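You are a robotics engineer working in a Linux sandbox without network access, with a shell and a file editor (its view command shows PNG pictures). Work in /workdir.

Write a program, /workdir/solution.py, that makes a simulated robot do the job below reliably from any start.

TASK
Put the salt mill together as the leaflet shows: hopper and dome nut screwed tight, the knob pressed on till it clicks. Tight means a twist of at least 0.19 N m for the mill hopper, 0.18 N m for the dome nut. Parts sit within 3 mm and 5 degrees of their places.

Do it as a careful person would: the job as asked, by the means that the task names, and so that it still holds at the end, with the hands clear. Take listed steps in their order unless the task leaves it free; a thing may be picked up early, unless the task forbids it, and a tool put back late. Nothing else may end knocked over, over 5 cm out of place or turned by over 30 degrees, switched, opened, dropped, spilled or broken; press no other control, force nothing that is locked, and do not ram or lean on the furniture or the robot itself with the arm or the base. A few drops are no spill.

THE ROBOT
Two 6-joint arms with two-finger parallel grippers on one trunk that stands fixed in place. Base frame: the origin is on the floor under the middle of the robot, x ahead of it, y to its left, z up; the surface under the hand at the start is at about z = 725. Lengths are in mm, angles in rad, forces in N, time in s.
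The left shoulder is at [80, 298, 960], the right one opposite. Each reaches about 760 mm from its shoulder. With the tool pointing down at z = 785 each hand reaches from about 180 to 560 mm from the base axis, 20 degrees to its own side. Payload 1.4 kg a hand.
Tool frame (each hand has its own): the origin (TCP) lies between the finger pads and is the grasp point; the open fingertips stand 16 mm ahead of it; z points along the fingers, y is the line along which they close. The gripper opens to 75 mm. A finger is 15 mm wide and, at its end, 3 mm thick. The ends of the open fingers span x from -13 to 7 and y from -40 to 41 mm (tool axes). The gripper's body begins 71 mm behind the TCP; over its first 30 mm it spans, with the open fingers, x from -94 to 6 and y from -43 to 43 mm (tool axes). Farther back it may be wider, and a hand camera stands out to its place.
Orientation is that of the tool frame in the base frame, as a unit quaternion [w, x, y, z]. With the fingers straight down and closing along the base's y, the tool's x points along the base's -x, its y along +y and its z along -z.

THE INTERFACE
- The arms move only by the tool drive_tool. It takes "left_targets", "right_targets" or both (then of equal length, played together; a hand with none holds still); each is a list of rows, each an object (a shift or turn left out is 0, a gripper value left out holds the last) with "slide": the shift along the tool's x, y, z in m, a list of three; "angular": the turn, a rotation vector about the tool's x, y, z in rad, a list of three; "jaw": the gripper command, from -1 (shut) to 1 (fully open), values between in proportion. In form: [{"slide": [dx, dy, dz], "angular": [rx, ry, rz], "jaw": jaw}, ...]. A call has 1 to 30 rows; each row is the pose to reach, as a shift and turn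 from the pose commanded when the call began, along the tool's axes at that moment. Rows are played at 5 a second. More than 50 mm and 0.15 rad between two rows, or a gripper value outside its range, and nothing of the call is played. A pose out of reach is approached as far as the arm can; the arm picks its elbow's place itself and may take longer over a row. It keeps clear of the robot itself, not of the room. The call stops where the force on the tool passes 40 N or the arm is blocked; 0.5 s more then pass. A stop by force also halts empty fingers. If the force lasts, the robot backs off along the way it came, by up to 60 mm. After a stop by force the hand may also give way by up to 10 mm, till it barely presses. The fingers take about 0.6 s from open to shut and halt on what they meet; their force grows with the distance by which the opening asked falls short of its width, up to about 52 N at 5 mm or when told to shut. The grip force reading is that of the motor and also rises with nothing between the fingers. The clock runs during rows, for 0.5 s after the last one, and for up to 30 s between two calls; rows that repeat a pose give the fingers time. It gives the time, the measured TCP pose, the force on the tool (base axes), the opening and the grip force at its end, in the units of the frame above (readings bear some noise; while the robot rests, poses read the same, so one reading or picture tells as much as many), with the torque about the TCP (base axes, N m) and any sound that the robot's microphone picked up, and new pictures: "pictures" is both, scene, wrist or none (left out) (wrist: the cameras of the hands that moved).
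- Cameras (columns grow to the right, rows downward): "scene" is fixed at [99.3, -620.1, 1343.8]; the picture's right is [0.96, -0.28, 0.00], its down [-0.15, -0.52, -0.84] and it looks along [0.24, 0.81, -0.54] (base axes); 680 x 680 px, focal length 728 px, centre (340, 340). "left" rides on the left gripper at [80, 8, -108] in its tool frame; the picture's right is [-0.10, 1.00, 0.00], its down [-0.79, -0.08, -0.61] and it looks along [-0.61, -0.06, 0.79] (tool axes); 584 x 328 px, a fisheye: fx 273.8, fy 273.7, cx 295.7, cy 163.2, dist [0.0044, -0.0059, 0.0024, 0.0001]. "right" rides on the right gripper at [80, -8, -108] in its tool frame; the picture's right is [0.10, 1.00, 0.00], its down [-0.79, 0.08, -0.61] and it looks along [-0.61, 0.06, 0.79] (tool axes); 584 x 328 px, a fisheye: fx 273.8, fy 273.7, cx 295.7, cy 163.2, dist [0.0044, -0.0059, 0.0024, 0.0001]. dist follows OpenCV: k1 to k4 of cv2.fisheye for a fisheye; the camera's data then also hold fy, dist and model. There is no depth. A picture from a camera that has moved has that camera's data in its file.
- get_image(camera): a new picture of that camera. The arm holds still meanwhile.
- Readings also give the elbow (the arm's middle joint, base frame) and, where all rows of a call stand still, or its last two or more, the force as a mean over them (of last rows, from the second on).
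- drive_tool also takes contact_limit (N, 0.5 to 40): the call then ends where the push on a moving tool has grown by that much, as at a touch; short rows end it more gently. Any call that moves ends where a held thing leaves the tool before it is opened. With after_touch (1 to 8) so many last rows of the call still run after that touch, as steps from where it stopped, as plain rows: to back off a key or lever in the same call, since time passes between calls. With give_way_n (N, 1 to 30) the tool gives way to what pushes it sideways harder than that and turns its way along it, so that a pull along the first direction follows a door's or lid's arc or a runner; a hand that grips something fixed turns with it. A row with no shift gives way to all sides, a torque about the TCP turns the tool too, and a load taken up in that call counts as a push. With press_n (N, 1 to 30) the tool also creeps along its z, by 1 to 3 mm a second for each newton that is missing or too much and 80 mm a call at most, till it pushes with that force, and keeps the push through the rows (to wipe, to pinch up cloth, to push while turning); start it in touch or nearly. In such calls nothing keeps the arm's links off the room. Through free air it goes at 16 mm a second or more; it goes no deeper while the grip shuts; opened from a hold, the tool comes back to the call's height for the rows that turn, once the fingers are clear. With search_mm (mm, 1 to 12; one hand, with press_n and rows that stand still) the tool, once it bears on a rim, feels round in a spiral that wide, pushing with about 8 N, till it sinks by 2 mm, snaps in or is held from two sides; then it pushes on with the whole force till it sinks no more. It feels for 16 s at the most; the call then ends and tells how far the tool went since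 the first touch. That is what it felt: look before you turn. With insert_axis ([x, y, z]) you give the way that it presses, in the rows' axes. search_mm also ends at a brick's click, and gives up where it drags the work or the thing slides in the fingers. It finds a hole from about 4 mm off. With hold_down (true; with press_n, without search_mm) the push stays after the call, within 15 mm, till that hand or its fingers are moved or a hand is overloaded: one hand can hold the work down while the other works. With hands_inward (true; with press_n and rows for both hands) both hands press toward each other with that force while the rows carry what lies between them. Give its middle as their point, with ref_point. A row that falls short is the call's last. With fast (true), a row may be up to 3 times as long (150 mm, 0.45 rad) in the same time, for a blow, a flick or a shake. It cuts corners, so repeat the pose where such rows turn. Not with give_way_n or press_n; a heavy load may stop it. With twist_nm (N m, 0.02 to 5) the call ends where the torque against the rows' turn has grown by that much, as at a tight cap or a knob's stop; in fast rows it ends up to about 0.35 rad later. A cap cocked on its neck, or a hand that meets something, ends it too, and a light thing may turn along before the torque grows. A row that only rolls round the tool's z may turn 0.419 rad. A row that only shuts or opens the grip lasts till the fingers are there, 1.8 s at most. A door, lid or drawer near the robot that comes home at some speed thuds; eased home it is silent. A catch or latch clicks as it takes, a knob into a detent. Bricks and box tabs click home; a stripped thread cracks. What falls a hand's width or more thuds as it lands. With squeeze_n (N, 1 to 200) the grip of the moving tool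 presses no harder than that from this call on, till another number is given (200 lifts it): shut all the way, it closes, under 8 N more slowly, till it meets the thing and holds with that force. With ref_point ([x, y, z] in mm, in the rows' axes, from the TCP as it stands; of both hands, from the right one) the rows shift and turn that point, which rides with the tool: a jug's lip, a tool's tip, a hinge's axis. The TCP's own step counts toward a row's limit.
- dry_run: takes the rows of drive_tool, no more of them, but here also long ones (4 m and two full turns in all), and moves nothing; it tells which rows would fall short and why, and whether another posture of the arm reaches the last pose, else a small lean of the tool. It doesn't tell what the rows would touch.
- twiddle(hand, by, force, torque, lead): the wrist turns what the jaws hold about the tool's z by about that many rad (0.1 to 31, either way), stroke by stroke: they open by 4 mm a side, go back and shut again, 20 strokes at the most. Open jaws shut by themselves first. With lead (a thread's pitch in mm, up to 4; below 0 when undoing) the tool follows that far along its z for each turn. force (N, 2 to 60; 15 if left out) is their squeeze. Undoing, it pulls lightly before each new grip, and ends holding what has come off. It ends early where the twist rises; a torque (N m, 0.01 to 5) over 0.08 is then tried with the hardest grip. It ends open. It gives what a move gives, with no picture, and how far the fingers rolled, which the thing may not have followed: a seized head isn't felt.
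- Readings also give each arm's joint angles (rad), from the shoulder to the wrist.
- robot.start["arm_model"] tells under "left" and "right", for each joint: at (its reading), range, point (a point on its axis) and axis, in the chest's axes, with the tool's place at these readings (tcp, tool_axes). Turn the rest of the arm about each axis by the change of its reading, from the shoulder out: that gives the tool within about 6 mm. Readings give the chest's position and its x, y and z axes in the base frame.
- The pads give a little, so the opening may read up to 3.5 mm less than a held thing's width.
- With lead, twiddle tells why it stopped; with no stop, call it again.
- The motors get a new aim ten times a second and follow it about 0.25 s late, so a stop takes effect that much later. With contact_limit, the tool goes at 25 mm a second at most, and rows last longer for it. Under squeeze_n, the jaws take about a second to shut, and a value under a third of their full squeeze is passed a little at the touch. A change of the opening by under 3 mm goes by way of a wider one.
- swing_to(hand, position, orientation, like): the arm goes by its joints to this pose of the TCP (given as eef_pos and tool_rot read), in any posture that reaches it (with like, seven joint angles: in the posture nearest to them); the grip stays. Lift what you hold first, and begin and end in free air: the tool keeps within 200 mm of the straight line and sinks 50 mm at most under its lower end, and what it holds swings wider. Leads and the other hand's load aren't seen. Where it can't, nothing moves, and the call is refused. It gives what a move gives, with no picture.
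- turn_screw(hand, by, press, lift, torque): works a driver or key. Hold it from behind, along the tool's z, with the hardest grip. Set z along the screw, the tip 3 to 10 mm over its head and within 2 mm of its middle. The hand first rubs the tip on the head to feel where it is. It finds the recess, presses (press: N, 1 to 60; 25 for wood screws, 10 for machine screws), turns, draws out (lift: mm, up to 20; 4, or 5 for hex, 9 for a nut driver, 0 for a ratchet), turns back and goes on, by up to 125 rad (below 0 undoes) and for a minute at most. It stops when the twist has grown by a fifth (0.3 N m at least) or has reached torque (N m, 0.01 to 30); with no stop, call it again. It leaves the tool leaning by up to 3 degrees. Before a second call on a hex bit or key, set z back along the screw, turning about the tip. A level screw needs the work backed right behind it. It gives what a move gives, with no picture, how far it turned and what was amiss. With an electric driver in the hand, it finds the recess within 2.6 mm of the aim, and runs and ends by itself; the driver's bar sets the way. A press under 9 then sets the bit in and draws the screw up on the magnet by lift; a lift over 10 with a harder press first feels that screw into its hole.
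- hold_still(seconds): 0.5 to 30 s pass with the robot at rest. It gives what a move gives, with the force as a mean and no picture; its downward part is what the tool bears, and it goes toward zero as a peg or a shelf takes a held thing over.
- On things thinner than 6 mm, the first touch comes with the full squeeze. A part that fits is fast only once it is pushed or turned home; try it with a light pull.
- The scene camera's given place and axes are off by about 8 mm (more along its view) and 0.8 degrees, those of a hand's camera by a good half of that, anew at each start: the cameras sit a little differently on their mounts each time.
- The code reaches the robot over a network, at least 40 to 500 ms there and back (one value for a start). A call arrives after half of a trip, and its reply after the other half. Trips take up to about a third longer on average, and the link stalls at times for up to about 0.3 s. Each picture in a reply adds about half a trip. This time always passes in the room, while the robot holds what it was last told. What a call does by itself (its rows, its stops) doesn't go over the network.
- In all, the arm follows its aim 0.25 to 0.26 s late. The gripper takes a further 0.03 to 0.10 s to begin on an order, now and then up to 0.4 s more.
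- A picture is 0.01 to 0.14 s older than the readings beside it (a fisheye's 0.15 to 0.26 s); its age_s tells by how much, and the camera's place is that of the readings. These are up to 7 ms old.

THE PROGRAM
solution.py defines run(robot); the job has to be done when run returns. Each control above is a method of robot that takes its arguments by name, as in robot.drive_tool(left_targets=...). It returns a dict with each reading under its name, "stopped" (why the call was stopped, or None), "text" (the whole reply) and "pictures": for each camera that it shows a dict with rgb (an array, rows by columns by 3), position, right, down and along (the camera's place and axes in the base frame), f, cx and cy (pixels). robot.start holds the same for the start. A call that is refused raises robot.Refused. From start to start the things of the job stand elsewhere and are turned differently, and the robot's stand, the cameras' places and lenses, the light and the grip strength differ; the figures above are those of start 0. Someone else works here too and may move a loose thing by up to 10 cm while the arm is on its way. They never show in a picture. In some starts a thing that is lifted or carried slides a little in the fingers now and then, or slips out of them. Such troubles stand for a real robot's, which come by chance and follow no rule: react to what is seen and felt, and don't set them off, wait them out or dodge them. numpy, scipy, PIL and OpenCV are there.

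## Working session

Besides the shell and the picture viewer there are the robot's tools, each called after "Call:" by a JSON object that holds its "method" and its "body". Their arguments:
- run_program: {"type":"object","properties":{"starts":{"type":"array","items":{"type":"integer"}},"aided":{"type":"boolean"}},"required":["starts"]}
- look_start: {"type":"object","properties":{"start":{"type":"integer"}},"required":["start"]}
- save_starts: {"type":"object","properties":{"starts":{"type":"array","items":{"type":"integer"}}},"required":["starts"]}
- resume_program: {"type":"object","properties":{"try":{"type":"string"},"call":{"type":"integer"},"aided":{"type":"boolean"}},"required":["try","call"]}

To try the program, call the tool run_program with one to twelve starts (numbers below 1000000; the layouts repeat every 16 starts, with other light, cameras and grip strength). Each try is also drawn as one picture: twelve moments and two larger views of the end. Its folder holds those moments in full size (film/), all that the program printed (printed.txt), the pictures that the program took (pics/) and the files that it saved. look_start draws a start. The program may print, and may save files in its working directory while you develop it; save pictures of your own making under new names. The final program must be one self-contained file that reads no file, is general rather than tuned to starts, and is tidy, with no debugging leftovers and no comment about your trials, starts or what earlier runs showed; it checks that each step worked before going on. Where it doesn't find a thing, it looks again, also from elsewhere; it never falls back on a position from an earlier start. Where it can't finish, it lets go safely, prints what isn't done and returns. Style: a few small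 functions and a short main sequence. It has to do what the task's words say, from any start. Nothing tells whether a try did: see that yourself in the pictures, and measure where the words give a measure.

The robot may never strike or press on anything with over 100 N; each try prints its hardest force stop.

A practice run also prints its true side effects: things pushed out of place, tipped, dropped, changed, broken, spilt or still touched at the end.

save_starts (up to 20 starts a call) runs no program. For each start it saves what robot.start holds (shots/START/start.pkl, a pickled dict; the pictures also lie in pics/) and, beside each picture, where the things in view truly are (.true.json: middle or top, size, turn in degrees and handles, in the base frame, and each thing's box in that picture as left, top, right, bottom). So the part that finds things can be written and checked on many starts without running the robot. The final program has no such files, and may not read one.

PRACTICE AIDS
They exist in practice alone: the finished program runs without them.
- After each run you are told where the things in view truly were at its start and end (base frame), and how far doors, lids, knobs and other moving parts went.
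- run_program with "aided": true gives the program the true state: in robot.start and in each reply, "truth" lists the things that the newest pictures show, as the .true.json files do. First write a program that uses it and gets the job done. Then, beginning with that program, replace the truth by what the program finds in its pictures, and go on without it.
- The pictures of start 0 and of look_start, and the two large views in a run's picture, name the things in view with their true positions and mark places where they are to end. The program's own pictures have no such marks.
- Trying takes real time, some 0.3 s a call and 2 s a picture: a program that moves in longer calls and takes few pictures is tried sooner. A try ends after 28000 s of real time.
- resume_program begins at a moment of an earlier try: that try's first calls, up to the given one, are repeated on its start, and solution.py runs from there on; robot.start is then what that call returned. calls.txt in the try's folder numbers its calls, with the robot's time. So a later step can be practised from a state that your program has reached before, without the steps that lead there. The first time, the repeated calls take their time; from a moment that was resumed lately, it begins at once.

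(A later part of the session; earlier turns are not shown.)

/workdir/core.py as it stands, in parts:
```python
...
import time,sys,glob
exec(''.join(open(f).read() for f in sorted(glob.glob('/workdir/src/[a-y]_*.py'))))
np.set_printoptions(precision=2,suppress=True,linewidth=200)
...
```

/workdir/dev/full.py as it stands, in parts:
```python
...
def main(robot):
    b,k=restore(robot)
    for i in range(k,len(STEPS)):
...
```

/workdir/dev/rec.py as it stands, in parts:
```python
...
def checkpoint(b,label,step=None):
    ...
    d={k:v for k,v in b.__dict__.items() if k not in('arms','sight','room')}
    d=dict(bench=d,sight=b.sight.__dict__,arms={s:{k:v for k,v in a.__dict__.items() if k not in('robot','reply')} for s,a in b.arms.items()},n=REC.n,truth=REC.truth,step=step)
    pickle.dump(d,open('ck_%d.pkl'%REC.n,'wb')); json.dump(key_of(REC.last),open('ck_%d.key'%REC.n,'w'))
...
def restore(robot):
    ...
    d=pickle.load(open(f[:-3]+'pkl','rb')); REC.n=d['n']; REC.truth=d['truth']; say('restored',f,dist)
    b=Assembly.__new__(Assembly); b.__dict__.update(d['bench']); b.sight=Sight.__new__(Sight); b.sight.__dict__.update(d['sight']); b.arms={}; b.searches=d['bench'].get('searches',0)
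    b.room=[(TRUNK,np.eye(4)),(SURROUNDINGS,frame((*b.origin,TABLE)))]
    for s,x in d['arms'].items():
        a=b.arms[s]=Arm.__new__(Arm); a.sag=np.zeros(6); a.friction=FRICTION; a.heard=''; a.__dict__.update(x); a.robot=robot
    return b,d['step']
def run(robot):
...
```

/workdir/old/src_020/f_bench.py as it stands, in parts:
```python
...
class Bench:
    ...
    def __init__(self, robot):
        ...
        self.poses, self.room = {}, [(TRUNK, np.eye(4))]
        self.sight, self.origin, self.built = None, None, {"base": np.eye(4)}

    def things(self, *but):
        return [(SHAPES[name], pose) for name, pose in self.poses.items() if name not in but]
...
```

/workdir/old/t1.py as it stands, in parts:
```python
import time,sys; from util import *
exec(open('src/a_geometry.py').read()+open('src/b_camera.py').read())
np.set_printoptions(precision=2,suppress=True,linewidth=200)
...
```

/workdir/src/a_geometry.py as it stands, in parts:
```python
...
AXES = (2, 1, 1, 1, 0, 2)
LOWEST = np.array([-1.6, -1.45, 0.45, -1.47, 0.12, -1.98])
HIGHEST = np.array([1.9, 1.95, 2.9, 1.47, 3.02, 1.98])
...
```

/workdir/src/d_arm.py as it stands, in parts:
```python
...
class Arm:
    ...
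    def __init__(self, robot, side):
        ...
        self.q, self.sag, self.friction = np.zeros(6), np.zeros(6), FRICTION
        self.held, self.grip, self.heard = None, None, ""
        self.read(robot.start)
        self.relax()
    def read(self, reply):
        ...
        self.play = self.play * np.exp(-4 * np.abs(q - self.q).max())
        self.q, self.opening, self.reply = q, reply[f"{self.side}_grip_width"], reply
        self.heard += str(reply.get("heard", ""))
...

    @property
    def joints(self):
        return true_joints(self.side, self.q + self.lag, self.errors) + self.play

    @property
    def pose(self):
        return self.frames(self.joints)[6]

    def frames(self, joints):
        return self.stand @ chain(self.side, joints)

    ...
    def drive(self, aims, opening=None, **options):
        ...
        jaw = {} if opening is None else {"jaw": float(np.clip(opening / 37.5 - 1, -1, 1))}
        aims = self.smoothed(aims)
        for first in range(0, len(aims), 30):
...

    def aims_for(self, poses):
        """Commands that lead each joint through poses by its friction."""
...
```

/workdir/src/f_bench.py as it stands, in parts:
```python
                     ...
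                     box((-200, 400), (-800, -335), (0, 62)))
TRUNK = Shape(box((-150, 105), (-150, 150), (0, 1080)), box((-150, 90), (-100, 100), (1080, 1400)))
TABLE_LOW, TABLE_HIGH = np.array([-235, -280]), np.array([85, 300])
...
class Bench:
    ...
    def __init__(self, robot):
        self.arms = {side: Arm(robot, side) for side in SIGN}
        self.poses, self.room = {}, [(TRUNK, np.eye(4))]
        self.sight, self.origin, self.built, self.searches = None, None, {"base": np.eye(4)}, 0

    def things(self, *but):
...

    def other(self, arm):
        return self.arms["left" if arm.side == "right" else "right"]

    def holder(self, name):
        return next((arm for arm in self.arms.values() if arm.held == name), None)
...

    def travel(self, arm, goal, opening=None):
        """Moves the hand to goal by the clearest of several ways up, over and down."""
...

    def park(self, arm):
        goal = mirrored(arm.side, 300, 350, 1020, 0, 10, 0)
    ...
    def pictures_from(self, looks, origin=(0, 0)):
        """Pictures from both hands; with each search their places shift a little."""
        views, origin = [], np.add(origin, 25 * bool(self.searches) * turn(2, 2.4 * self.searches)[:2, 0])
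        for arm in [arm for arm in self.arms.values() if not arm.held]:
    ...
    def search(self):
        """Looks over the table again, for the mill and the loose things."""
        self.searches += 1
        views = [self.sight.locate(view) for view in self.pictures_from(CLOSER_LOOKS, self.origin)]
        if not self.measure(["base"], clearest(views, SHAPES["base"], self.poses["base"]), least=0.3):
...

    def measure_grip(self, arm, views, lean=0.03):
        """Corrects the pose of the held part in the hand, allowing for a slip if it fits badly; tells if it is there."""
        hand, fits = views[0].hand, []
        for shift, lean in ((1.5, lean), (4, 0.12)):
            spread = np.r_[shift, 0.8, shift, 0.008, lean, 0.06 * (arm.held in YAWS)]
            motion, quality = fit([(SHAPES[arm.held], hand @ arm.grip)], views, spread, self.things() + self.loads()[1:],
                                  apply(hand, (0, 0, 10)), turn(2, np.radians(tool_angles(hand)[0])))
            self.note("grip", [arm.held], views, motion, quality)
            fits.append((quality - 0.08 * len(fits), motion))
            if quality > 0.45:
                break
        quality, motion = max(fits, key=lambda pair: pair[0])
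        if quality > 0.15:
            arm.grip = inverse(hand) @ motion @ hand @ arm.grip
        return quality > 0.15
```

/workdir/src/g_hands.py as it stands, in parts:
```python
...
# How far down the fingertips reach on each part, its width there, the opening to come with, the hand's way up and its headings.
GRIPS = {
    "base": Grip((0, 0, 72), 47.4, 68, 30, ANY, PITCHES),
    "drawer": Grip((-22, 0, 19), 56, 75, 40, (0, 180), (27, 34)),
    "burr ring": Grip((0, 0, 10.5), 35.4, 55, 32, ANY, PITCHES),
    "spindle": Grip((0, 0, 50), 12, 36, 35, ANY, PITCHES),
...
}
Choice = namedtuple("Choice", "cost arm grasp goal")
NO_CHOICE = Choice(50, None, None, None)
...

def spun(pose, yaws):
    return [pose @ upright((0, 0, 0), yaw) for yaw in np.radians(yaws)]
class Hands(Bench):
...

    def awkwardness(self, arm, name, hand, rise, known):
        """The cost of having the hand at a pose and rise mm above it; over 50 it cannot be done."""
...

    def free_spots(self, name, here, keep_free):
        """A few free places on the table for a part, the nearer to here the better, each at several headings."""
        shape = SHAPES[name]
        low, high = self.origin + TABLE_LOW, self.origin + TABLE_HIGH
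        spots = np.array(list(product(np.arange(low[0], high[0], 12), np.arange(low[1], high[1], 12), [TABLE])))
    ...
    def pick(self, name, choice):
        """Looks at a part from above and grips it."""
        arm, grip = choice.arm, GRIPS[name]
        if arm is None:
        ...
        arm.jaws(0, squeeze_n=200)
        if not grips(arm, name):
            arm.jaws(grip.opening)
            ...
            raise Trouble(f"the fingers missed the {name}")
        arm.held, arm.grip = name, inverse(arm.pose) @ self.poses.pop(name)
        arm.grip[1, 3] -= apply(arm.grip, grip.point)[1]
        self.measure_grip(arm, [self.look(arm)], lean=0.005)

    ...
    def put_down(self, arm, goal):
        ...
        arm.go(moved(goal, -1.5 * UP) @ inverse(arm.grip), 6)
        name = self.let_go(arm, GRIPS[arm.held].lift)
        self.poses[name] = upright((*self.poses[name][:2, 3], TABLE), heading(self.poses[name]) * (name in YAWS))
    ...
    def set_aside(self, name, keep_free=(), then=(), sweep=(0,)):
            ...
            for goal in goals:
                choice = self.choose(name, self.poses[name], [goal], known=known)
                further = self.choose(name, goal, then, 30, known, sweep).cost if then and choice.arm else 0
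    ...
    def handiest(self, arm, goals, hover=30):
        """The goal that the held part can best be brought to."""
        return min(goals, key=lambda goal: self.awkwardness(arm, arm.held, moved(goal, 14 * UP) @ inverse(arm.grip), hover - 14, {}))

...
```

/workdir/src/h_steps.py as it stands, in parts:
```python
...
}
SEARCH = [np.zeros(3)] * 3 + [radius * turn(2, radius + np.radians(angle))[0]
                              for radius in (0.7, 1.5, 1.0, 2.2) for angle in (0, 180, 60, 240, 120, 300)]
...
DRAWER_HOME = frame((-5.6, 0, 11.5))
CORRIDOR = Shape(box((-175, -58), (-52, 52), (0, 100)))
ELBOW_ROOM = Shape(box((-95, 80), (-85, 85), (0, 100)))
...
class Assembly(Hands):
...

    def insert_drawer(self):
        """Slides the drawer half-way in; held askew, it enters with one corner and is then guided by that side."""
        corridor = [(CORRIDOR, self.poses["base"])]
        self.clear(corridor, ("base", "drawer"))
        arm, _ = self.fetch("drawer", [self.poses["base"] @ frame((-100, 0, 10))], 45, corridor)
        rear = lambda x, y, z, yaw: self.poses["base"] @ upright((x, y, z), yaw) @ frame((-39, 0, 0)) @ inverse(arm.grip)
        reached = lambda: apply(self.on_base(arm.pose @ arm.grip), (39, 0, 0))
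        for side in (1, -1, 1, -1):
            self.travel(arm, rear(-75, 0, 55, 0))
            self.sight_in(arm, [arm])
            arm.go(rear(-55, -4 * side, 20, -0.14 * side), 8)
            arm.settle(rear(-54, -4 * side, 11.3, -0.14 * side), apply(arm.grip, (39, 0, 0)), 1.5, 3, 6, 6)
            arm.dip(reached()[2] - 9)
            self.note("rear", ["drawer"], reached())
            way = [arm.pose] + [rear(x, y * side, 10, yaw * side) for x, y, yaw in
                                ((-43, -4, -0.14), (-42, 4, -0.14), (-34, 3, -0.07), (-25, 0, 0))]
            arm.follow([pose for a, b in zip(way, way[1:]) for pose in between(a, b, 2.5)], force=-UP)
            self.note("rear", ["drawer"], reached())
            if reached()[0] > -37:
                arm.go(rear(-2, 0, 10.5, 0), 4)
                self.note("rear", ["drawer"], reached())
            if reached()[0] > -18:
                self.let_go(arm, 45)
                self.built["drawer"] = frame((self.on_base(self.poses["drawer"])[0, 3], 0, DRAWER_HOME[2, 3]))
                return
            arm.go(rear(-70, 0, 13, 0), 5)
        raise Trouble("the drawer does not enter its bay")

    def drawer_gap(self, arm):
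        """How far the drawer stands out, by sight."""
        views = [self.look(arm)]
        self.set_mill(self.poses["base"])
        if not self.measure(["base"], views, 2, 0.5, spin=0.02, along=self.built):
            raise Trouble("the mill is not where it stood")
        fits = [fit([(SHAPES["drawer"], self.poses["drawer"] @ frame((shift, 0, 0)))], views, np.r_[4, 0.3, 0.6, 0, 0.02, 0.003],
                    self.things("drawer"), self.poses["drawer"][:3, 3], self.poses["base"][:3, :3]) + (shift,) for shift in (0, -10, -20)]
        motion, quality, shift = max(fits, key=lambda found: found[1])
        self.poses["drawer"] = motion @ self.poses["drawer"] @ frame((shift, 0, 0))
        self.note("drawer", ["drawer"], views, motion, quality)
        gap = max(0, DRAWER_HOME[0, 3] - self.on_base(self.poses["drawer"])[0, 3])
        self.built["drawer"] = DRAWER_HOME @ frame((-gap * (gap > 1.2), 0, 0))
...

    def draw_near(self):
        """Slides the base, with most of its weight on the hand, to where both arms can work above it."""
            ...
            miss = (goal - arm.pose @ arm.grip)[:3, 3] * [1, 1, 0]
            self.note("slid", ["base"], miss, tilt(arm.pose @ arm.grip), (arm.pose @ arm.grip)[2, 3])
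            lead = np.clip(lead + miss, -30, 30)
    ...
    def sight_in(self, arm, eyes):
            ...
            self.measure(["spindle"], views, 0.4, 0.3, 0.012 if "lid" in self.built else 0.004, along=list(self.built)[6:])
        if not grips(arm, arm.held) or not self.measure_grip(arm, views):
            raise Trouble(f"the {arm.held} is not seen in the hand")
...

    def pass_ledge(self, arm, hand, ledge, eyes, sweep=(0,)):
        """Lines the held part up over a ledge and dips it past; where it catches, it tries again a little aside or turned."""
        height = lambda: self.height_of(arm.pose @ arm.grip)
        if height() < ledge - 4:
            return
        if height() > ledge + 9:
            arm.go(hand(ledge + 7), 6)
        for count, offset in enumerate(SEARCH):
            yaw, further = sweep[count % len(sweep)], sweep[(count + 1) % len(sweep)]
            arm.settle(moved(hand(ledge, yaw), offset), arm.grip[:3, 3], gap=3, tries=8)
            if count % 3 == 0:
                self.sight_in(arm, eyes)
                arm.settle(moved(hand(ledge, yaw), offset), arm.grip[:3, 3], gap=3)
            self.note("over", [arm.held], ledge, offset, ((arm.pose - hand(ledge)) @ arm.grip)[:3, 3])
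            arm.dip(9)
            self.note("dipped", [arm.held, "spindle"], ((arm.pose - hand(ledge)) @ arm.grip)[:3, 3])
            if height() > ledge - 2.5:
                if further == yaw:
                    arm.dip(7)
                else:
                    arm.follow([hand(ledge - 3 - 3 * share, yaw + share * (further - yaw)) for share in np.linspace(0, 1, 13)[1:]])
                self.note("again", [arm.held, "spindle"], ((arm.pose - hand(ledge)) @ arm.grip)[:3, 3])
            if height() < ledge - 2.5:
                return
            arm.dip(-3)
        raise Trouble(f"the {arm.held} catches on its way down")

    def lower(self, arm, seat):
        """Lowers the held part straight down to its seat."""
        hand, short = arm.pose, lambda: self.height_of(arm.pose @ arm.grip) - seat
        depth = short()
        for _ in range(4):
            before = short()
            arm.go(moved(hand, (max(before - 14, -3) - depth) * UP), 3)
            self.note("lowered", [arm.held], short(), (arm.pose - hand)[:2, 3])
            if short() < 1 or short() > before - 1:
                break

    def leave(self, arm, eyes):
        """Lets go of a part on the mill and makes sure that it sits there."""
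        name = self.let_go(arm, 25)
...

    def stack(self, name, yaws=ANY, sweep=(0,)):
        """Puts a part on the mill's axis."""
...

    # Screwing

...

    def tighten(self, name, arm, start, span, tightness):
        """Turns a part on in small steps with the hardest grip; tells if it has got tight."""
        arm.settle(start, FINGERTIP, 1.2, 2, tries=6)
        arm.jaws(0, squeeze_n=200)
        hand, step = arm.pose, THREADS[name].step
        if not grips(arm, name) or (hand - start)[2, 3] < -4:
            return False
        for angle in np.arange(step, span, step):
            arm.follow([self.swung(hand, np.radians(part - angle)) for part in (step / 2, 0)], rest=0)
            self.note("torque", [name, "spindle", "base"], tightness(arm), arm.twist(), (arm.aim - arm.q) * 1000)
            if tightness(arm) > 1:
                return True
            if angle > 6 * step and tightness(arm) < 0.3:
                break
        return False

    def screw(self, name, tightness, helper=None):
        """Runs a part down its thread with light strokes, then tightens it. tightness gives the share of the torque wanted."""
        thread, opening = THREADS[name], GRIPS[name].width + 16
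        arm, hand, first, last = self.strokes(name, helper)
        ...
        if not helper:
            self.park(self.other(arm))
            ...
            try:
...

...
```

```bash
cd /workdir && ./tr.sh 021_start25 596 880 | grep -E "stroke|torque|TROUBLE|STOPPED" | sed 's/\[dome nut,spindle,[a-z]*\]//; s/\[[-0-9.,]*\] (/(/; s/(\[[0-9,]*\] /(/g' | cut -c1-120 | awk 'NR<=34 || NR%4==0' | head -75
```

```text
[605] strokes [dome nut] 33.6 -106.4 [0,20,-0] -1 (y-65 t0 z902)
[610] stroke  0.389 25.1 0.578 (y156 t1 z902) (y111 t1 z787) (y-14 t3 z880)
[613] torque  0.143 0.081 (y151 t0 z902) (y105 t0 z787) (y-86 t0 z725)
[614] torque  0.148 0.067 (y147 t0 z902) (y101 t0 z787) (y-86 t0 z725)
[615] torque  0.14 0.048 (y142 t0 z902) (y97 t0 z787) (y-86 t0 z725)
[616] torque  0.153 0.059 (y139 t0 z902) (y93 t0 z787) (y-86 t0 z725)
[617] torque  0.15 0.061 (y135 t0 z902) (y89 t0 z787) (y-86 t0 z725)
[618] torque  0.15 0.019 (y130 t0 z902) (y85 t0 z787) (y-86 t0 z725)
[619] torque  0.171 0.098 (y127 t0 z902) (y82 t0 z787) (y-86 t0 z725)
[623] stroke  1.2 25.4 0.627 (y-12 t1 z901) (y49 t1 z787) ([468,-10] y-67 t4 z879)
[626] torque  0.144 0.003 (y-15 t1 z901) (y48 t1 z787) (y-86 t0 z725)
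[627] torque  0.142 0.048 (y-19 t0 z901) (y48 t0 z787) (y-86 t0 z725)
[628] torque  0.153 0.087 (y-22 t0 z902) (y44 t0 z787) (y-86 t0 z725)
[629] torque  0.144 0.082 (y-26 t0 z901) (y41 t0 z787) (y-86 t0 z725)
[630] torque  0.159 0.089 (y-30 t0 z901) (y41 t0 z787) (y-86 t0 z725)
[631] torque  0.182 0.104 (y-34 t1 z901) (y40 t1 z787) (y-86 t0 z725)
[632] torque  0.182 0.104 (y-38 t0 z901) (y40 t0 z787) (y-86 t0 z725)
[636] stroke  1.9 23.8 0.362 (y-173 t1 z901) (y40 t1 z787) ([468,-10] y-66 t1 z883)
[638] stroke  2.3 23.6 0.593 (y54 t1 z901) (y40 t1 z787) ([468,-10] y-66 t1 z883)
[641] torque  0.166 0.041 (y50 t1 z901) (y41 t1 z787) (y-86 t0 z725)
[642] torque  0.166 0.065 (y46 t0 z901) (y41 t0 z787) (y-86 t0 z725)
[643] torque  0.167 0.064 (y42 t0 z901) (y40 t0 z787) (y-86 t0 z725)
[644] torque  0.167 0.094 (y38 t0 z901) (y40 t0 z787) (y-86 t0 z725)
[645] torque  0.167 0.091 (y34 t0 z901) (y40 t0 z787) (y-86 t0 z725)
[646] torque  0.167 0.036 (y30 t0 z901) (y39 t0 z787) (y-86 t0 z725)
[647] torque  0.167 0.084 (y26 t0 z901) (y39 t0 z787) (y-86 t0 z725)
[651] stroke  3.1 25.2 0.639 (y-112 t1 z900) (y39 t1 z787) ([468,-10] y-66 t1 z883)
[658] torque  0.169 0.077 (y-115 t1 z900) (y41 t1 z787) (y-86 t0 z725)
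[659] torque  0.17 0.097 (y-119 t1 z900) (y41 t1 z787) (y-86 t0 z725)
[660] torque  0.235 0.134 (y-123 t1 z900) (y40 t1 z787) (y-86 t0 z725)
[661] torque  0.183 0.104 (y-127 t1 z900) (y40 t1 z787) (y-86 t0 z725)
[662] torque  0.169 0.079 (y-131 t1 z900) (y40 t1 z787) (y-86 t0 z725)
[663] torque  0.194 0.11 (y-135 t1 z900) (y40 t1 z787) (y-86 t0 z725)
[664] torque  0.206 0.117 (y-139 t1 z900) (y40 t1 z787) (y-86 t0 z725)
[671] torque  0.171 0.091 (y79 t1 z900) (y40 t1 z787) (y-86 t0 z725)
[675] torque  0.167 0.028 (y63 t1 z900) (y39 t1 z787) (y-86 t0 z725)
[683] stroke  5.1 23.8 0.631 (y144 t1 z899) (y40 t1 z787) ([468,-10] y-66 t1 z883)
[689] torque  0.182 0.075 (y127 t0 z899) (y40 t0 z787) (y-86 t0 z725)
[696] stroke  5.8 25.4 0.614 (y-23 t1 z898) (y39 t1 z787) ([468,-10] y-66 t1 z883)
[702] torque  0.194 0.081 (y-39 t1 z898) (y40 t1 z787) (y-86 t0 z725)
[709] stroke  6.6 25.2 0.623 (y171 t1 z898) (y39 t1 z787) ([468,-10] y-66 t1 z883)
[717] torque  0.199 0.107 (y155 t1 z898) (y40 t1 z787) (y-86 t0 z725)
[724] stroke  7.4 23.5 0.595 (y9 t1 z898) (y40 t1 z787) ([468,-10] y-67 t1 z883)
[735] torque  0.194 0.067 (y-7 t1 z897) (y40 t1 z787) (y-86 t0 z725)
[746] torque  0.195 0.068 (y-22 t1 z897) (y40 t1 z787) (y-86 t0 z725)
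[750] torque  0.194 0.044 (y-38 t1 z897) (y39 t1 z787) (y-86 t0 z725)
[762] torque  0.194 0.101 (y-53 t1 z897) (y40 t1 z787) (y-86 t0 z725)
[766] torque  0.203 0.042 (y-69 t1 z897) (y40 t1 z787) (y-86 t0 z725)
[775] torque  0.194 0.102 (y-84 t1 z897) (y40 t1 z787) (y-86 t0 z725)
[779] torque  0.217 0.115 (y-100 t1 z897) (y39 t1 z787) (y-86 t0 z725)
[789] torque  0.217 0.099 (y-114 t1 z897) (y39 t1 z787) (y-86 t0 z725)
[795] TROUBLE Trying to screw the dome nut tight: the dome nut does not get tight
[842] torque  0.147 0.071 (y90 t1 z897) (y39 t1 z787) (y-86 t0 z725)
[846] torque  0.178 0.101 (y74 t0 z897) (y39 t0 z787) (y-86 t0 z725)
[856] torque  0.175 0.085 (y-77 t0 z896) (y39 t0 z787) (y-86 t0 z725)
[860] torque  0.176 0.1 (y-93 t0 z896) (y38 t0 z787) (y-86 t0 z725)
[869] stroke  2.3 23.7 0.9 (y21 t2 z896) (y22 t2 z787) ([459,-12] y-84 t2 z883)
```

```bash
cd /workdir && mkdir -p old/v021 && cp src/*.py old/v021/ && cat > /tmp/ed.py <<'EOF'
import sys
def sub(f,a,b,n=1):
    p='/workdir/src/'+f if not f.startswith('/') else f; s=open(p).read()
    if s.count(a)!=n: print('!!! %d matches in %s for: %s'%(s.count(a),f,a[:70])); return
    open(p,'w').write(s.replace(a,b))
def between(f,a,b,new):
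    "replace from the start of a up to the start of b"
    p='/workdir/src/'+f; s=open(p).read()
    i=s.index(a); j=s.index(b,i+1) if b else len(s)
    open(p,'w').write(s[:i]+new+s[j:])
EOF
cp /tmp/ed.py ed.py; cat > /tmp/e1.py <<'EOF'
from ed import *
sub('a_geometry.py','[-1.6, -1.45, 0.45,','[-1.6, -1.45, 0.54,')
sub('d_arm.py','''        self.held, self.grip, self.heard = None, None, ""
''','''        self.held, self.grip, self.width, self.middle = None, None, 0, 0.8
        self.other, self.heard = None, ""
''')
sub('d_arm.py','self.q, self.opening, self.reply = q, reply[f"{self.side}_grip_width"], reply','self.q, self.opening = q, reply[f"{self.side}_grip_width"]')
between('d_arm.py','        aims = self.smoothed(aims)','    def aims_for','''        while len(aims):
            aims, back = self.smoothed(aims), inverse(chain(self.side, self.aim)[6])
            steps = [back @ chain(self.side, aim)[6] for aim in aims[:30]]
            rows = [{"slide": (step[:3, 3] / 1000).tolist(), "angular": rotvec(step[:3, :3]).tolist(), **jaw} for step in steps]
            reply = self.robot.drive_tool(**{f"{self.side}_targets": rows}, **options)
            self.aim, aims = aims[len(rows) - 1], aims[30:]
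            self.read(reply)
            self.other.read(reply)
            if reply["stopped"] or "out of reach" in reply["text"]:
                self.relax()
            if reply["stopped"]:
                self.other.aim = self.other.q
                raise Trouble(reply["stopped"])

''')
sub('f_bench.py','TRUNK = Shape(box((-150, 105), (-150, 150), (0, 1080)), box((-150, 90), (-100, 100), (1080, 1400)))',
 'TRUNK = Shape(box((-150, 162), (-400, 400), (0, 845)), *[box((-50, 150), (y - 85, y + 85), (0, 1000)) for y in (-300, 300)])')
sub('f_bench.py','''        self.poses, self.room = {}, [(TRUNK, np.eye(4))]
''','''        self.arms["left"].other, self.arms["right"].other = self.arms["right"], self.arms["left"]
        self.poses, self.room = {}, [(TRUNK, np.eye(4))]
''')
between('f_bench.py','    def other(self, arm):','    def holder','')
import re
for f in ('f_bench.py','g_hands.py','h_steps.py'):
    p='/workdir/src/'+f; s=open(p).read(); s=re.sub(r'self\.other\((\w+)\)',r'\1.other',s); open(p,'w').write(s)
between('f_bench.py','    def travel(self','    def park','''    def way_to(self, arm, goal, opening):
        """The clearest of several ways up, over and down."""
        load = apply(arm.grip, SHAPES[arm.held].inside) if arm.held else None
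        start, ways = arm.pose, []
        theirs = balls_of(arm.other.frames(arm.other.joints), arm.other.opening)
        for rise, pull in product((0, 40, 90, 150), (0, 90, -50)):
            top = max(start[2, 3], goal[2, 3]) + rise
            corners = [start] + [moved(pose, (-pull, 0, top - pose[2, 3])) for pose in (start, goal)] + [goal]
            for way in [corners] + [[start, goal]] * (rise == pull == 0):
                poses = [pose for a, b in zip(way, way[1:]) for pose in between(a, b, 28)]
                room = self.clearance(arm, poses, opening, self.things(), theirs, load)
                strain = sum(max(0, -slack(arm.joints_at(pose))) for pose in poses)
                ways.append(((np.maximum(28 - room, 0) ** 2).sum() + 3 * len(poses) + 600 * strain, room, poses))
        _, room, poses = min(ways, key=lambda way: way[0])
        if room.min() < min(-3, room[0] - 3):
            raise Trouble("no free way")
        return [start] + poses

    def travel(self, arm, goal, opening=None):
        """Moves the hand to goal, clear of all things."""
        for _ in range(2):
            way = self.way_to(arm, goal, max(opening or 0, arm.opening))
            arm.follow(way[1:-1] + between(*way[-2:], 10), opening, rest=2)
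            if np.linalg.norm((arm.pose - goal)[:3, 3]) < 35:
                before = arm.readings_at(way[-2])
                return arm.learn_friction(before, np.sign(arm.q - before) * (np.abs(arm.q - before) > 0.012))
        raise Trouble(f"the {arm.side} hand does not get there")

''')
between('f_bench.py','    def measure_grip',None,'''    def measure_grip(self, arm, views, lean=0.03):
        """Corrects the pose of the held part in the hand, allowing for a slip if it fits badly; tells if it is there."""
        hand, fits, shiny = views[0].hand, [], arm.held == "spindle"
        pads = apply(inverse(arm.grip), (0, 0, 10)) * UP if arm.width == GRIPS[arm.held].width else None
        start = hand @ (arm.grip if pads is None else frame((0, arm.middle - apply(arm.grip, pads)[1], 0)) @ arm.grip)
        for doubt, slip, shift, lean in [(0, 0, 1.5, lean)] + [(0.04 + abs(slip) / 700, slip, 3, 0.09) for slip in (0, -7, -14, 7)]:
            spread = np.r_[shift, 0.3 if shiny else 0.7, shift, 0.008, lean, 0.06 * (arm.held in YAWS)]
            motion, quality = fit([(SHAPES[arm.held], moved(start, slip * UP))], views, spread, self.things() + self.loads()[1:],
                                  apply(hand, (0, 0, 10)), turn(2, np.radians(tool_angles(hand)[0])))
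            fits.append((quality - doubt, motion @ moved(start, slip * UP)))
            if quality > 0.6:
                break
        quality, pose = max(fits, key=lambda pair: pair[0])
        self.note("grip", [arm.held], views, pose @ inverse(hand @ arm.grip), quality)
        if quality > 0.15:
            arm.grip = inverse(hand) @ pose
        if quality > 0.5 and not shiny and pads is not None:
            arm.middle += 0.3 * (apply(arm.grip, pads)[1] - arm.middle)
        return quality > 0.15
''')
EOF
./py /tmp/e1.py; grep -n "loads" src/*.py
```

```text
src/f_bench.py:206:                              self.things(*names) + self.loads(), self.poses[names[0]][:3, 3])
src/f_bench.py:212:    def loads(self):
src/f_bench.py:224:            motion, quality = fit([(SHAPES[arm.held], moved(start, slip * UP))], views, spread, self.things() + self.loads()[1:],
src/h_steps.py:73:            motion, quality = fit(mill, [view], np.r_[2, 2, 2, 0, 0, 0], self.loads(), self.poses["base"][:3, 3])
```

```bash
cd /workdir && cat > /tmp/e2.py <<'EOF'
from ed import *
sub('d_arm.py','self.held, self.grip, self.width, self.middle = None, None, 0, 0.8','self.held, self.hold, self.grip, self.middle = None, None, None, 0.8')
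sub('d_arm.py','''    def frames(self, joints):''','''    @property
    def part(self):
        return self.pose @ self.grip

    def squared(self):
        """The held part's pose in the hand, set square and midway between the pads."""
        point, axis = apply(self.grip, self.hold.point), self.grip[:3, 2]
        return frame((point[0], self.middle, point[2]), rot(np.cross(axis, axis * [1, 0, 1]))) @ frame(-point) @ self.grip

    def frames(self, joints):''')
between('f_bench.py','    def measure_grip',None,'''    def measure_grip(self, arm, views, lean=0.03):
        """Corrects the pose of the held part in the hand, allowing for a slip if it fits badly; tells if it is there."""
        hand, fits, shiny = views[0].hand, [], arm.held == "spindle"
        for slip, spread in [(0, [1.5, 0.7, 1.5, 0.008, lean, 0.06])] + [(slip, [3, 0.7, 3, 0.02, 0.09, 0.06]) for slip in (0, -7, -14, 7)]:
            start = moved(hand @ arm.squared(), slip * UP)
            spread = np.array(spread) * [1, 0.4 if shiny else 1, 1, 0.4 if shiny else 1, 1, arm.held in YAWS]
            motion, quality = fit([(SHAPES[arm.held], start)], views, spread, self.things() + self.loads()[1:],
                                  apply(hand, (0, 0, 10)), turn(2, np.radians(tool_angles(hand)[0])))
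            fits.append((quality - 0.04 * bool(fits) - abs(slip) / 700, motion @ start))
            if quality > 0.6:
                break
        quality, pose = max(fits, key=lambda pair: pair[0])
        self.note("grip", [arm.held], views, pose @ inverse(hand @ arm.grip), quality)
        if quality > 0.15:
            arm.grip = inverse(hand) @ pose
        if quality > 0.55 and not shiny:
            arm.middle += 0.25 * (apply(arm.grip, arm.hold.point)[1] - arm.middle)
        return quality > 0.15
''')
import re
for f in ('f_bench.py','g_hands.py','h_steps.py'):
    p='/workdir/src/'+f; s=open(p).read(); s=s.replace('(arm.pose @ arm.grip)[','arm.part[').replace('arm.pose @ arm.grip','arm.part'); open(p,'w').write(s)

between('g_hands.py','GRIPS = {','    "burr ring": Grip','''GRIPS = {
    "base": Grip((0, 0, 72), 47.4, 68, 30, ANY, PITCHES),
    "drawer": Grip((-16, 0, 22), 56, 75, 40, (0, 180), PITCHES[:2]),
''')
between('g_hands.py','Choice = namedtuple','def spun','''# Other grips, which serve only to turn a part or to set it aside.
SPARE_GRIPS = {"drawer": [Grip((36.5, 0, 22), 5, 26, 35, (90, 270), PITCHES[:2]), Grip((-42, 0, 32), 6, 26, 30, (90, 270), PITCHES[:2])]}
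Choice = namedtuple("Choice", "cost arm grip grasp goal")
NO_CHOICE = Choice(50, None, None, None, None)


def grasp_of(grip, yaw, pitch):
    """The hand's pose in the part's frame."""
    return tool(grip.point + 5.5 * np.sin(np.radians(pitch)) * UP, yaw, pitch) @ frame(-FINGERTIP)


def grips(arm, grip):
    return max(-4.5, 1 - grip.width) < arm.opening - grip.width < 2


''')
between('g_hands.py','    def awkwardness','    def free_spots','''    def awkwardness(self, arm, name, grip, hand, rise, known):
        """The cost of having the hand at a pose and rise mm above it; over 50 it cannot be done. Chance varies it after trouble."""
        key = (arm.side, rise, *np.round(hand[:3], 1).ravel() + 0.0)
        if key not in known:
            poses = [hand, moved(hand, rise * UP)]
            joints = [arm.joints_at(pose) for pose in poses]
            free = min(map(slack, joints))
            room = self.clearance(arm, poses, grip.opening, self.things(name)).min() if free > 0 else 0
            known[key] = 99 if room < 2 else ((max(0, 16 - room) / 5) ** 2 + (max(0, 0.3 - free) / 0.15) ** 2 + (joints[0][5] / 1.3) ** 2
                                              + ((tool_angles(hand)[1] - 18) / 20) ** 2 + self.mishaps * self.chance.random())
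        return known[key]

    def choose(self, name, start, goals, hover=30, known=None, sweep=(0,), spare=()):
        """The best arm and grasp for bringing a part from start to one of the goals."""
        known, best = {} if known is None else known, NO_CHOICE
        for arm, grip in product(self.arms.values(), [GRIPS[name], *spare]):
            for grasp in [grasp_of(grip, yaw, pitch) for yaw, pitch in product(grip.yaws, grip.pitches)]:
                cost = self.awkwardness(arm, name, grip, start @ grasp, grip.lift, known) + 2 * (grip in spare)
                for goal in goals if cost < best.cost else ():
                    total = cost + max(self.awkwardness(arm, name, grip, moved(pose, 14 * UP) @ grasp, hover - 14, known)
                                       for pose in spun(goal, sweep))
                    if total < best.cost:
                        best = Choice(total, arm, grip, grasp, goal)
        return best

''')
sub('g_hands.py','low, high = self.origin + TABLE_LOW, self.origin + TABLE_HIGH','low, high = self.origin + TABLE_LOW + (25, 10), self.origin + TABLE_HIGH')
sub('g_hands.py','arm, grip = choice.arm, GRIPS[name]','arm, grip = choice.arm, choice.grip')
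sub('g_hands.py','if not grips(arm, name):','if not grips(arm, grip):')
sub('g_hands.py','''        arm.held, arm.grip = name, inverse(arm.pose) @ self.poses.pop(name)
        arm.grip[1, 3] -= apply(arm.grip, grip.point)[1]
''','''        arm.held, arm.hold, arm.grip = name, grip, inverse(arm.pose) @ self.poses.pop(name)
        arm.grip = arm.squared()
''')
sub('g_hands.py','GRIPS[arm.held].lift)','arm.hold.lift)')
sub('g_hands.py','[goal], known=known)','[goal], known=known, spare=SPARE_GRIPS.get(name, ()))')
sub('g_hands.py','self.awkwardness(arm, arm.held, moved(goal','self.awkwardness(arm, arm.held, arm.hold, moved(goal')
sub('f_bench.py','''self.built, self.searches = None, None, {"base": np.eye(4)}, 0
''','''self.built = None, None, {"base": np.eye(4)}
        self.mishaps, self.chance = 0, np.random.default_rng(0)
''')
sub('f_bench.py','''25 * bool(self.searches) * turn(2, 2.4 * self.searches)[:2, 0])''','''bool(self.mishaps) * self.chance.uniform(-22, 22, 2))''')
sub('f_bench.py','with each search their places shift a little','after trouble their places shift a little')
sub('f_bench.py','''        self.searches += 1
''','')
sub('i_main.py','''            if count and step is Assembly.survey:
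                job.searches += 1
            elif count:
''','''            job.mishaps = count
            if count and step is not Assembly.survey:
''')
sub('h_steps.py','not grips(arm, arm.held)','not grips(arm, arm.hold)')
sub('h_steps.py','not grips(arm, name)','not grips(arm, GRIPS[name])')
sub('h_steps.py','GRIPS[arm.held].width / 2','arm.hold.width / 4')

# drawer
sub('h_steps.py','CORRIDOR = Shape(box((-175, -58), (-52, 52), (0, 100)))','CORRIDOR = Shape(box((-175, -58), (-52, 52), (0, 100)), box((-240, -175), (-40, 40), (28, 100)))')
between('h_steps.py','    def insert_drawer','    def draw_near','''    def insert_drawer(self):
        """Slides the drawer half-way in. If it catches, it is held askew, enters with one corner and is guided by that side."""
        base, corridor = self.poses["base"], [(CORRIDOR, self.poses["base"])]
        self.clear(corridor, ("base", "drawer"))
        arm, _ = self.fetch("drawer", [base @ frame((-105, 0, 10))], 45, corridor)
        rear = lambda x, y, z, yaw=0: self.poses["base"] @ upright((x, y, z), yaw) @ frame((-39, 0, 0)) @ inverse(arm.grip)
        reached = lambda: apply(self.on_base(arm.part), (39, 0, 0))
        self.travel(arm, rear(-70, 0, 50))
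        for side in (0, 1, -1, 0, 1, -1):
            arm.go(rear(-60, 0, 24), 6)
            self.sight_in(arm, [arm])
            arm.settle(rear(-50 - 2 * abs(side), -1.5 * side, 11.3, -0.09 * side), apply(arm.grip, (39, 0, 0)), 0.7, 2, 5)
            arm.dip(reached()[2] - 9)
            self.note("rear", ["drawer"], side, reached())
            arm.go(rear(-41, -1.5 * side, 10.5, -0.09 * side), 2, force=-UP)
            self.note("rear", ["drawer"], side, reached())
            arm.go(rear(-28, side, 10.5), 2, force=2 * side * base[:3, 1] - UP)
            self.note("rear", ["drawer"], side, reached())
            if reached()[0] > -39:
                arm.go(rear(-13, 0, 10.5), 3)
                self.note("rear", ["drawer"], side, reached())
            if reached()[0] > -26:
                self.let_go(arm, 45)
                self.built["drawer"] = frame((self.on_base(self.poses["drawer"])[0, 3], 0, DRAWER_HOME[2, 3]))
                return
            arm.go(rear(-64, 0, 13), 5)
        raise Trouble("the drawer does not enter its bay")

    def drawer_gap(self, arm):
        """How far the drawer stands out, by sight."""
        views = [self.look(arm)]
        self.set_mill(self.poses["base"])
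        if not self.measure(["base"], views, 2, 0.5, spin=0.02, along=self.built):
            raise Trouble("the mill is not where it stood")
        found = []
        for gap in range(0, 73, 6):
            pose = self.poses["base"] @ DRAWER_HOME @ frame((-gap, 0, 0), turn(1, -0.05 * (gap > 40)))
            motion, quality = fit([(SHAPES["drawer"], pose)], views, np.r_[2, 0.5, 0.8, 0, 0.002 + gap / 2000, 0.01],
                                  self.things("drawer"), pose[:3, 3], pose[:3, :3])
            found.append((quality, DRAWER_HOME[0, 3] - self.on_base(motion @ pose)[0, 3]))
        quality, gap = max(found)
        self.built["drawer"] = DRAWER_HOME @ frame((-gap, 0, 0))
        self.set_mill(self.poses["base"])
        self.note("drawer", ["drawer"], views, np.eye(4), quality)
        self.note("gap", ["drawer"], np.round(sorted(found)[-4:], 2) / [1, 100])
        if quality < 0.35:
            raise Trouble("the drawer is not seen in its bay")
        return gap

    def shut_drawer(self):
        """Pushes the drawer home with a fingertip on either side of its knob, till the fingers stall at the right place."""
        behind = lambda gap, up=0: (self.poses["base"] @ DRAWER_HOME @ tool((-48 - gap, 0, 20 + up), 0, 48 - 0.28 * max(gap, 0))
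                                    @ frame(-FINGERTIP))
        gap = DRAWER_HOME[0, 3] - self.built["drawer"][0, 3]
        arm = max(self.arms.values(), key=lambda arm: slack(arm.joints_at(behind(0))))
        self.park(arm.other)
        for _ in range(3):
            self.travel(arm, behind(gap + 16, 40), 44)
            gap = self.drawer_gap(arm)
            arm.go(behind(gap + 12), 10)
            arm.go(behind(5), 5)
            arm.go(behind(-3), 2, force=self.poses["base"][:3, 0] * 1.5)
            stalled = (inverse(self.poses["base"]) @ (arm.pose - behind(0)) @ np.r_[FINGERTIP, 1])[:3]
            self.note("pushed", ["drawer"], stalled)
            arm.go(behind(16), 6)
            arm.go(behind(20, 30), 10)
            gap = self.drawer_gap(arm)
            if np.abs(stalled).max() < 12 and gap < 3.5 and (abs(stalled[0]) < 3 or gap < 2):
                self.built["drawer"] = DRAWER_HOME
                return self.set_mill(self.poses["base"])
        raise Trouble("the drawer does not go home")

''')

# ledges
between('h_steps.py','    def pass_ledge','    def leave','''    def pass_ledge(self, arm, hand, ledge, eyes, sweep=(0,)):
        """Lines the held part up over a ledge and dips it past; where it catches, it tries again a little aside or turned."""
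        margin = min(4.3, 0.7 * (ledge - FITS[arm.held].seat))
        passed = lambda: self.height_of(arm.part) < ledge - margin
        if passed():
            return
        if self.height_of(arm.part) > ledge + 12:
            arm.go(hand(ledge + 9), 6)
        for count, offset in enumerate(SEARCH):
            yaw, further = sweep[count % len(sweep)], sweep[(count + 1) % len(sweep)]
            if count % 3 == 0:
                arm.settle(moved(hand(ledge, yaw), offset), arm.grip[:3, 3], 1.5, 2.5, HOVER + 1, 4)
                self.sight_in(arm, eyes)
            arm.settle(moved(hand(ledge, yaw), offset), arm.grip[:3, 3], gap=HOVER)
            self.note("over", [arm.held], ledge, offset, ((arm.pose - hand(ledge)) @ arm.grip)[:3, 3])
            arm.dip(self.height_of(arm.part) - ledge + 7)
            self.note("dipped", [arm.held, "spindle"], ((arm.pose - hand(ledge)) @ arm.grip)[:3, 3])
            if not passed():
                if further == yaw:
                    arm.dip(6)
                else:
                    arm.follow([hand(ledge - 4 - 4 * share, yaw + share * (further - yaw)) for share in np.linspace(0, 1, 13)[1:]])
                self.note("again", [arm.held, "spindle"], ((arm.pose - hand(ledge)) @ arm.grip)[:3, 3])
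            if passed():
                return
            arm.dip(-HOVER - 1)
        raise Trouble(f"the {arm.held} catches on its way down")

    def lower(self, arm, seat):
        """Lowers the held part straight down to its seat."""
        hand, short = arm.pose, lambda: self.height_of(arm.part) - seat
        depth = short()
        for _ in range(4):
            before = short()
            arm.go(moved(hand, (max(before - 14, -3) - depth) * UP), 3)
            self.note("lowered", [arm.held], short(), (arm.pose - hand)[:2, 3])
            if short() < 1 or short() > before - 1:
                break

''')
between('h_steps.py','    def stack(self','    # Screwing','''    def seated(self, arm, eyes):
        """Tells by sight if the held part is down."""
        ledges, seat = FITS[arm.held]
        self.sight_in(arm, eyes)
        return self.height_of(arm.part) < min(seat + 6, (seat + ledges[-1]) / 2)

    def stack(self, name, yaws=ANY, sweep=(0,)):
        """Puts a part on the mill's axis."""
        ledges, seat = FITS[name]
        arm, hand, eyes = self.offer(name, yaws, sweep)
        for ledge in ledges[:-1]:
            self.pass_ledge(arm, hand, ledge, eyes, sweep)
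        for _ in range(3):
            self.pass_ledge(arm, hand, ledges[-1], eyes, sweep)
            self.lower(arm, seat)
            if self.seated(arm, eyes):
                return self.leave(arm, eyes)
            arm.dip(-HOVER)
        raise Trouble(f"the {name} does not go down")

    def insert_spindle(self):
        """The cone is tucked into the burr ring with its rim aslant, is righted there, and is rocked till its peg drops in."""
        arm, hand, eyes = self.offer("spindle")
        (rim, peg), seat = FITS["spindle"]
        for count in range(5):
            ahead = turn(2, np.radians(tool_angles(hand(rim))[0]) + np.pi * (count % 2))[:, 0]

            def aslant(height, lean, shift=0, bearing=0):
                pivot = self.place("spindle", height + rim - peg)
                return frame(pivot + shift * ahead, rot(lean * turn(2, bearing) @ np.cross(UP, ahead))) @ frame(-pivot) @ hand(height)

            arm.go(aslant(rim + 14, 0.2, -2.5), 6)
            self.sight_in(arm, eyes)
            arm.settle(aslant(rim, 0.2, -2.5), apply(arm.grip, (rim - peg) * UP), 0.7, 2, HOVER + 3)
            self.note("over", ["spindle"], rim, (inverse(self.poses["base"]) @ arm.part @ [0, 0, 10, 1])[:3], ahead)
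            arm.dip(self.height_of(arm.part) - rim + 5)
            self.note("dipped", ["spindle"], (inverse(self.poses["base"]) @ arm.part @ [0, 0, 10, 1])[:3])
            arm.follow([aslant(rim - 4 - step / 2, 0.2, step / 2 - 2) for step in range(7)], force=ahead - UP)
            self.note("slid", ["spindle"], (inverse(self.poses["base"]) @ arm.part @ [0, 0, 10, 1])[:3])
            arm.follow([aslant(rim - 7 - 5 * share, 0.2 * (1 - share), 1 - share) for share in np.linspace(0, 1, 12)], force=ahead / 2)
            self.note("righted", ["spindle"], (inverse(self.poses["base"]) @ arm.part @ [0, 0, 10, 1])[:3])
            if self.height_of(arm.part) < rim - 5:
                self.lower(arm, seat)
                if self.height_of(arm.part) > seat + 4:
                    arm.follow([aslant(peg - 6, 0.06, 0, bearing) for bearing in np.linspace(0, 12, 28)] + [hand(peg - 6)] * 2)
                    self.note("rocked", ["spindle"], (inverse(self.poses["base"]) @ arm.part @ [0, 0, 10, 1])[:3])
                    self.lower(arm, seat)
                if self.seated(arm, eyes):
                    return self.leave(arm, eyes)
            arm.rise(rim + 12 - self.height_of(arm.part), 3)
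        raise Trouble("the spindle does not go down")

''')
sub('h_steps.py','SEARCH = [np.zeros(3)] * 3','HOVER = 4.5\nSEARCH = [np.zeros(3)] * 3')
sub('i_main.py','lambda job: job.stack("spindle")','Assembly.insert_spindle')

# screwing
between('h_steps.py','    def tighten(self','    def check_screwed','''    def tighten(self, name, arm, start, span, tightness):
        """Turns a part on in small steps with the hardest grip; gives the degrees turned and the share of the torque reached."""
        arm.settle(start, FINGERTIP, 1.2, 2, tries=6)
        arm.jaws(0, squeeze_n=200)
        hand, step, angle, share = arm.pose, THREADS[name].step, 0, 0.5
        holds = grips(arm, GRIPS[name]) and (hand - start)[2, 3] > -4
        while holds and angle < span and share < 1 and (share > 0.3 or angle < 6 * step):
            angle += step
            arm.follow([self.swung(hand, np.radians(part - angle)) for part in (step / 2, 0)], rest=0)
            share = max(tightness(arm), arm.twist() / (1.5 * TIGHT_AT_WRIST))
            self.note("torque", [name, "spindle", "base"], share, arm.twist())
        return max(angle, 15), share

    def screw(self, name, tightness, helper=None):
        """Runs a part down its thread with light strokes, then tightens it. tightness gives the share of the torque wanted."""
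        thread, opening = THREADS[name], GRIPS[name].width + 16
        arm, hand, first, last = self.strokes(name, helper)
        self.note("strokes", [name], first, last, tool_angles(hand(0)), SIGN[arm.side])
        if not helper:
            self.park(arm.other)
        middle, span = (first + last) / 2, min(first - last, 25 * thread.step)
        arc = lambda start, end, step, rise: [hand(yaw, rise) for yaw in np.linspace(start, end, int(abs(end - start) / step) + 2)[1:]]
        self.travel(arm, hand(middle, 38), opening)
        self.locate_mill([self.look(arm)])
        arm.go(hand(middle), 6)
        turned, share, firm = 0, 0, False
        while share < 1 and turned < 360 * (thread.turns + 2):
            arm.follow(arc(tool_angles(arm.pose)[0], middle + span / 2 if firm else first, 7.5, 1), opening, rest=0)
            if firm:
                angle, share = self.tighten(name, arm, hand(middle + span / 2), span, tightness)
                turned += angle
                firm = share > 0.3
                self.ease(arm, opening)
                continue
            arm.settle(hand(first), FINGERTIP, 2.5, 3, tries=2)
            try:
                arm.follow(arc(first, last, thread.row, 0), 0, -UP, 0, squeeze_n=thread.squeeze, twist_nm=0.2)
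            except Trouble:
                firm = True
            turned += max(first - tool_angles(arm.pose)[0], 15)
            firm = firm or turned > 360 * thread.turns or (helper and tightness(arm) > 0.4)
            self.note("stroke", [name, "spindle", "crank"], turned / 360, arm.opening, tightness(arm), (arm.pose - hand(last))[:3, 3])
        arm.follow(arc(tool_angles(arm.pose)[0], middle, 7.5, 1) + between(hand(middle), hand(middle, 38), 10), opening)
        if share < 1:
            raise Trouble(f"the {name} does not get tight")
        self.check_screwed(name, arm)

''')
between('h_steps.py','        def tightness(arm):','        self.screw("dome nut"','''        def tightness(_):
            force = STIFFNESS[4] * (helper.aim - helper.q + FRICTION)[4] / (LINKS[6] + FINGERTIP)[2]
            return force * (CRANK_LENGTH - 8) / TIGHT_AT_CRANK

''')
sub('/workdir/dev/rec.py',"b.searches=d['bench'].get('searches',0)","b.mishaps=0; b.chance=np.random.default_rng(0)")
sub('/workdir/dev/rec.py',"k not in('robot','reply')","k not in('robot','other')")
sub('/workdir/dev/rec.py',"a.heard=''; a.__dict__.update(x); a.robot=robot\n","a.heard=''; a.middle=0.8; a.__dict__.update(x); a.robot=robot\n    b.arms['left'].other,b.arms['right'].other=b.arms['right'],b.arms['left']\n")
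sub('/workdir/dev/rec.py',"    b,k=restore","XX",0)
EOF
./py /tmp/e2.py; grep -n "searches\|\.reply" src/*.py
```

```text
(no output)
```

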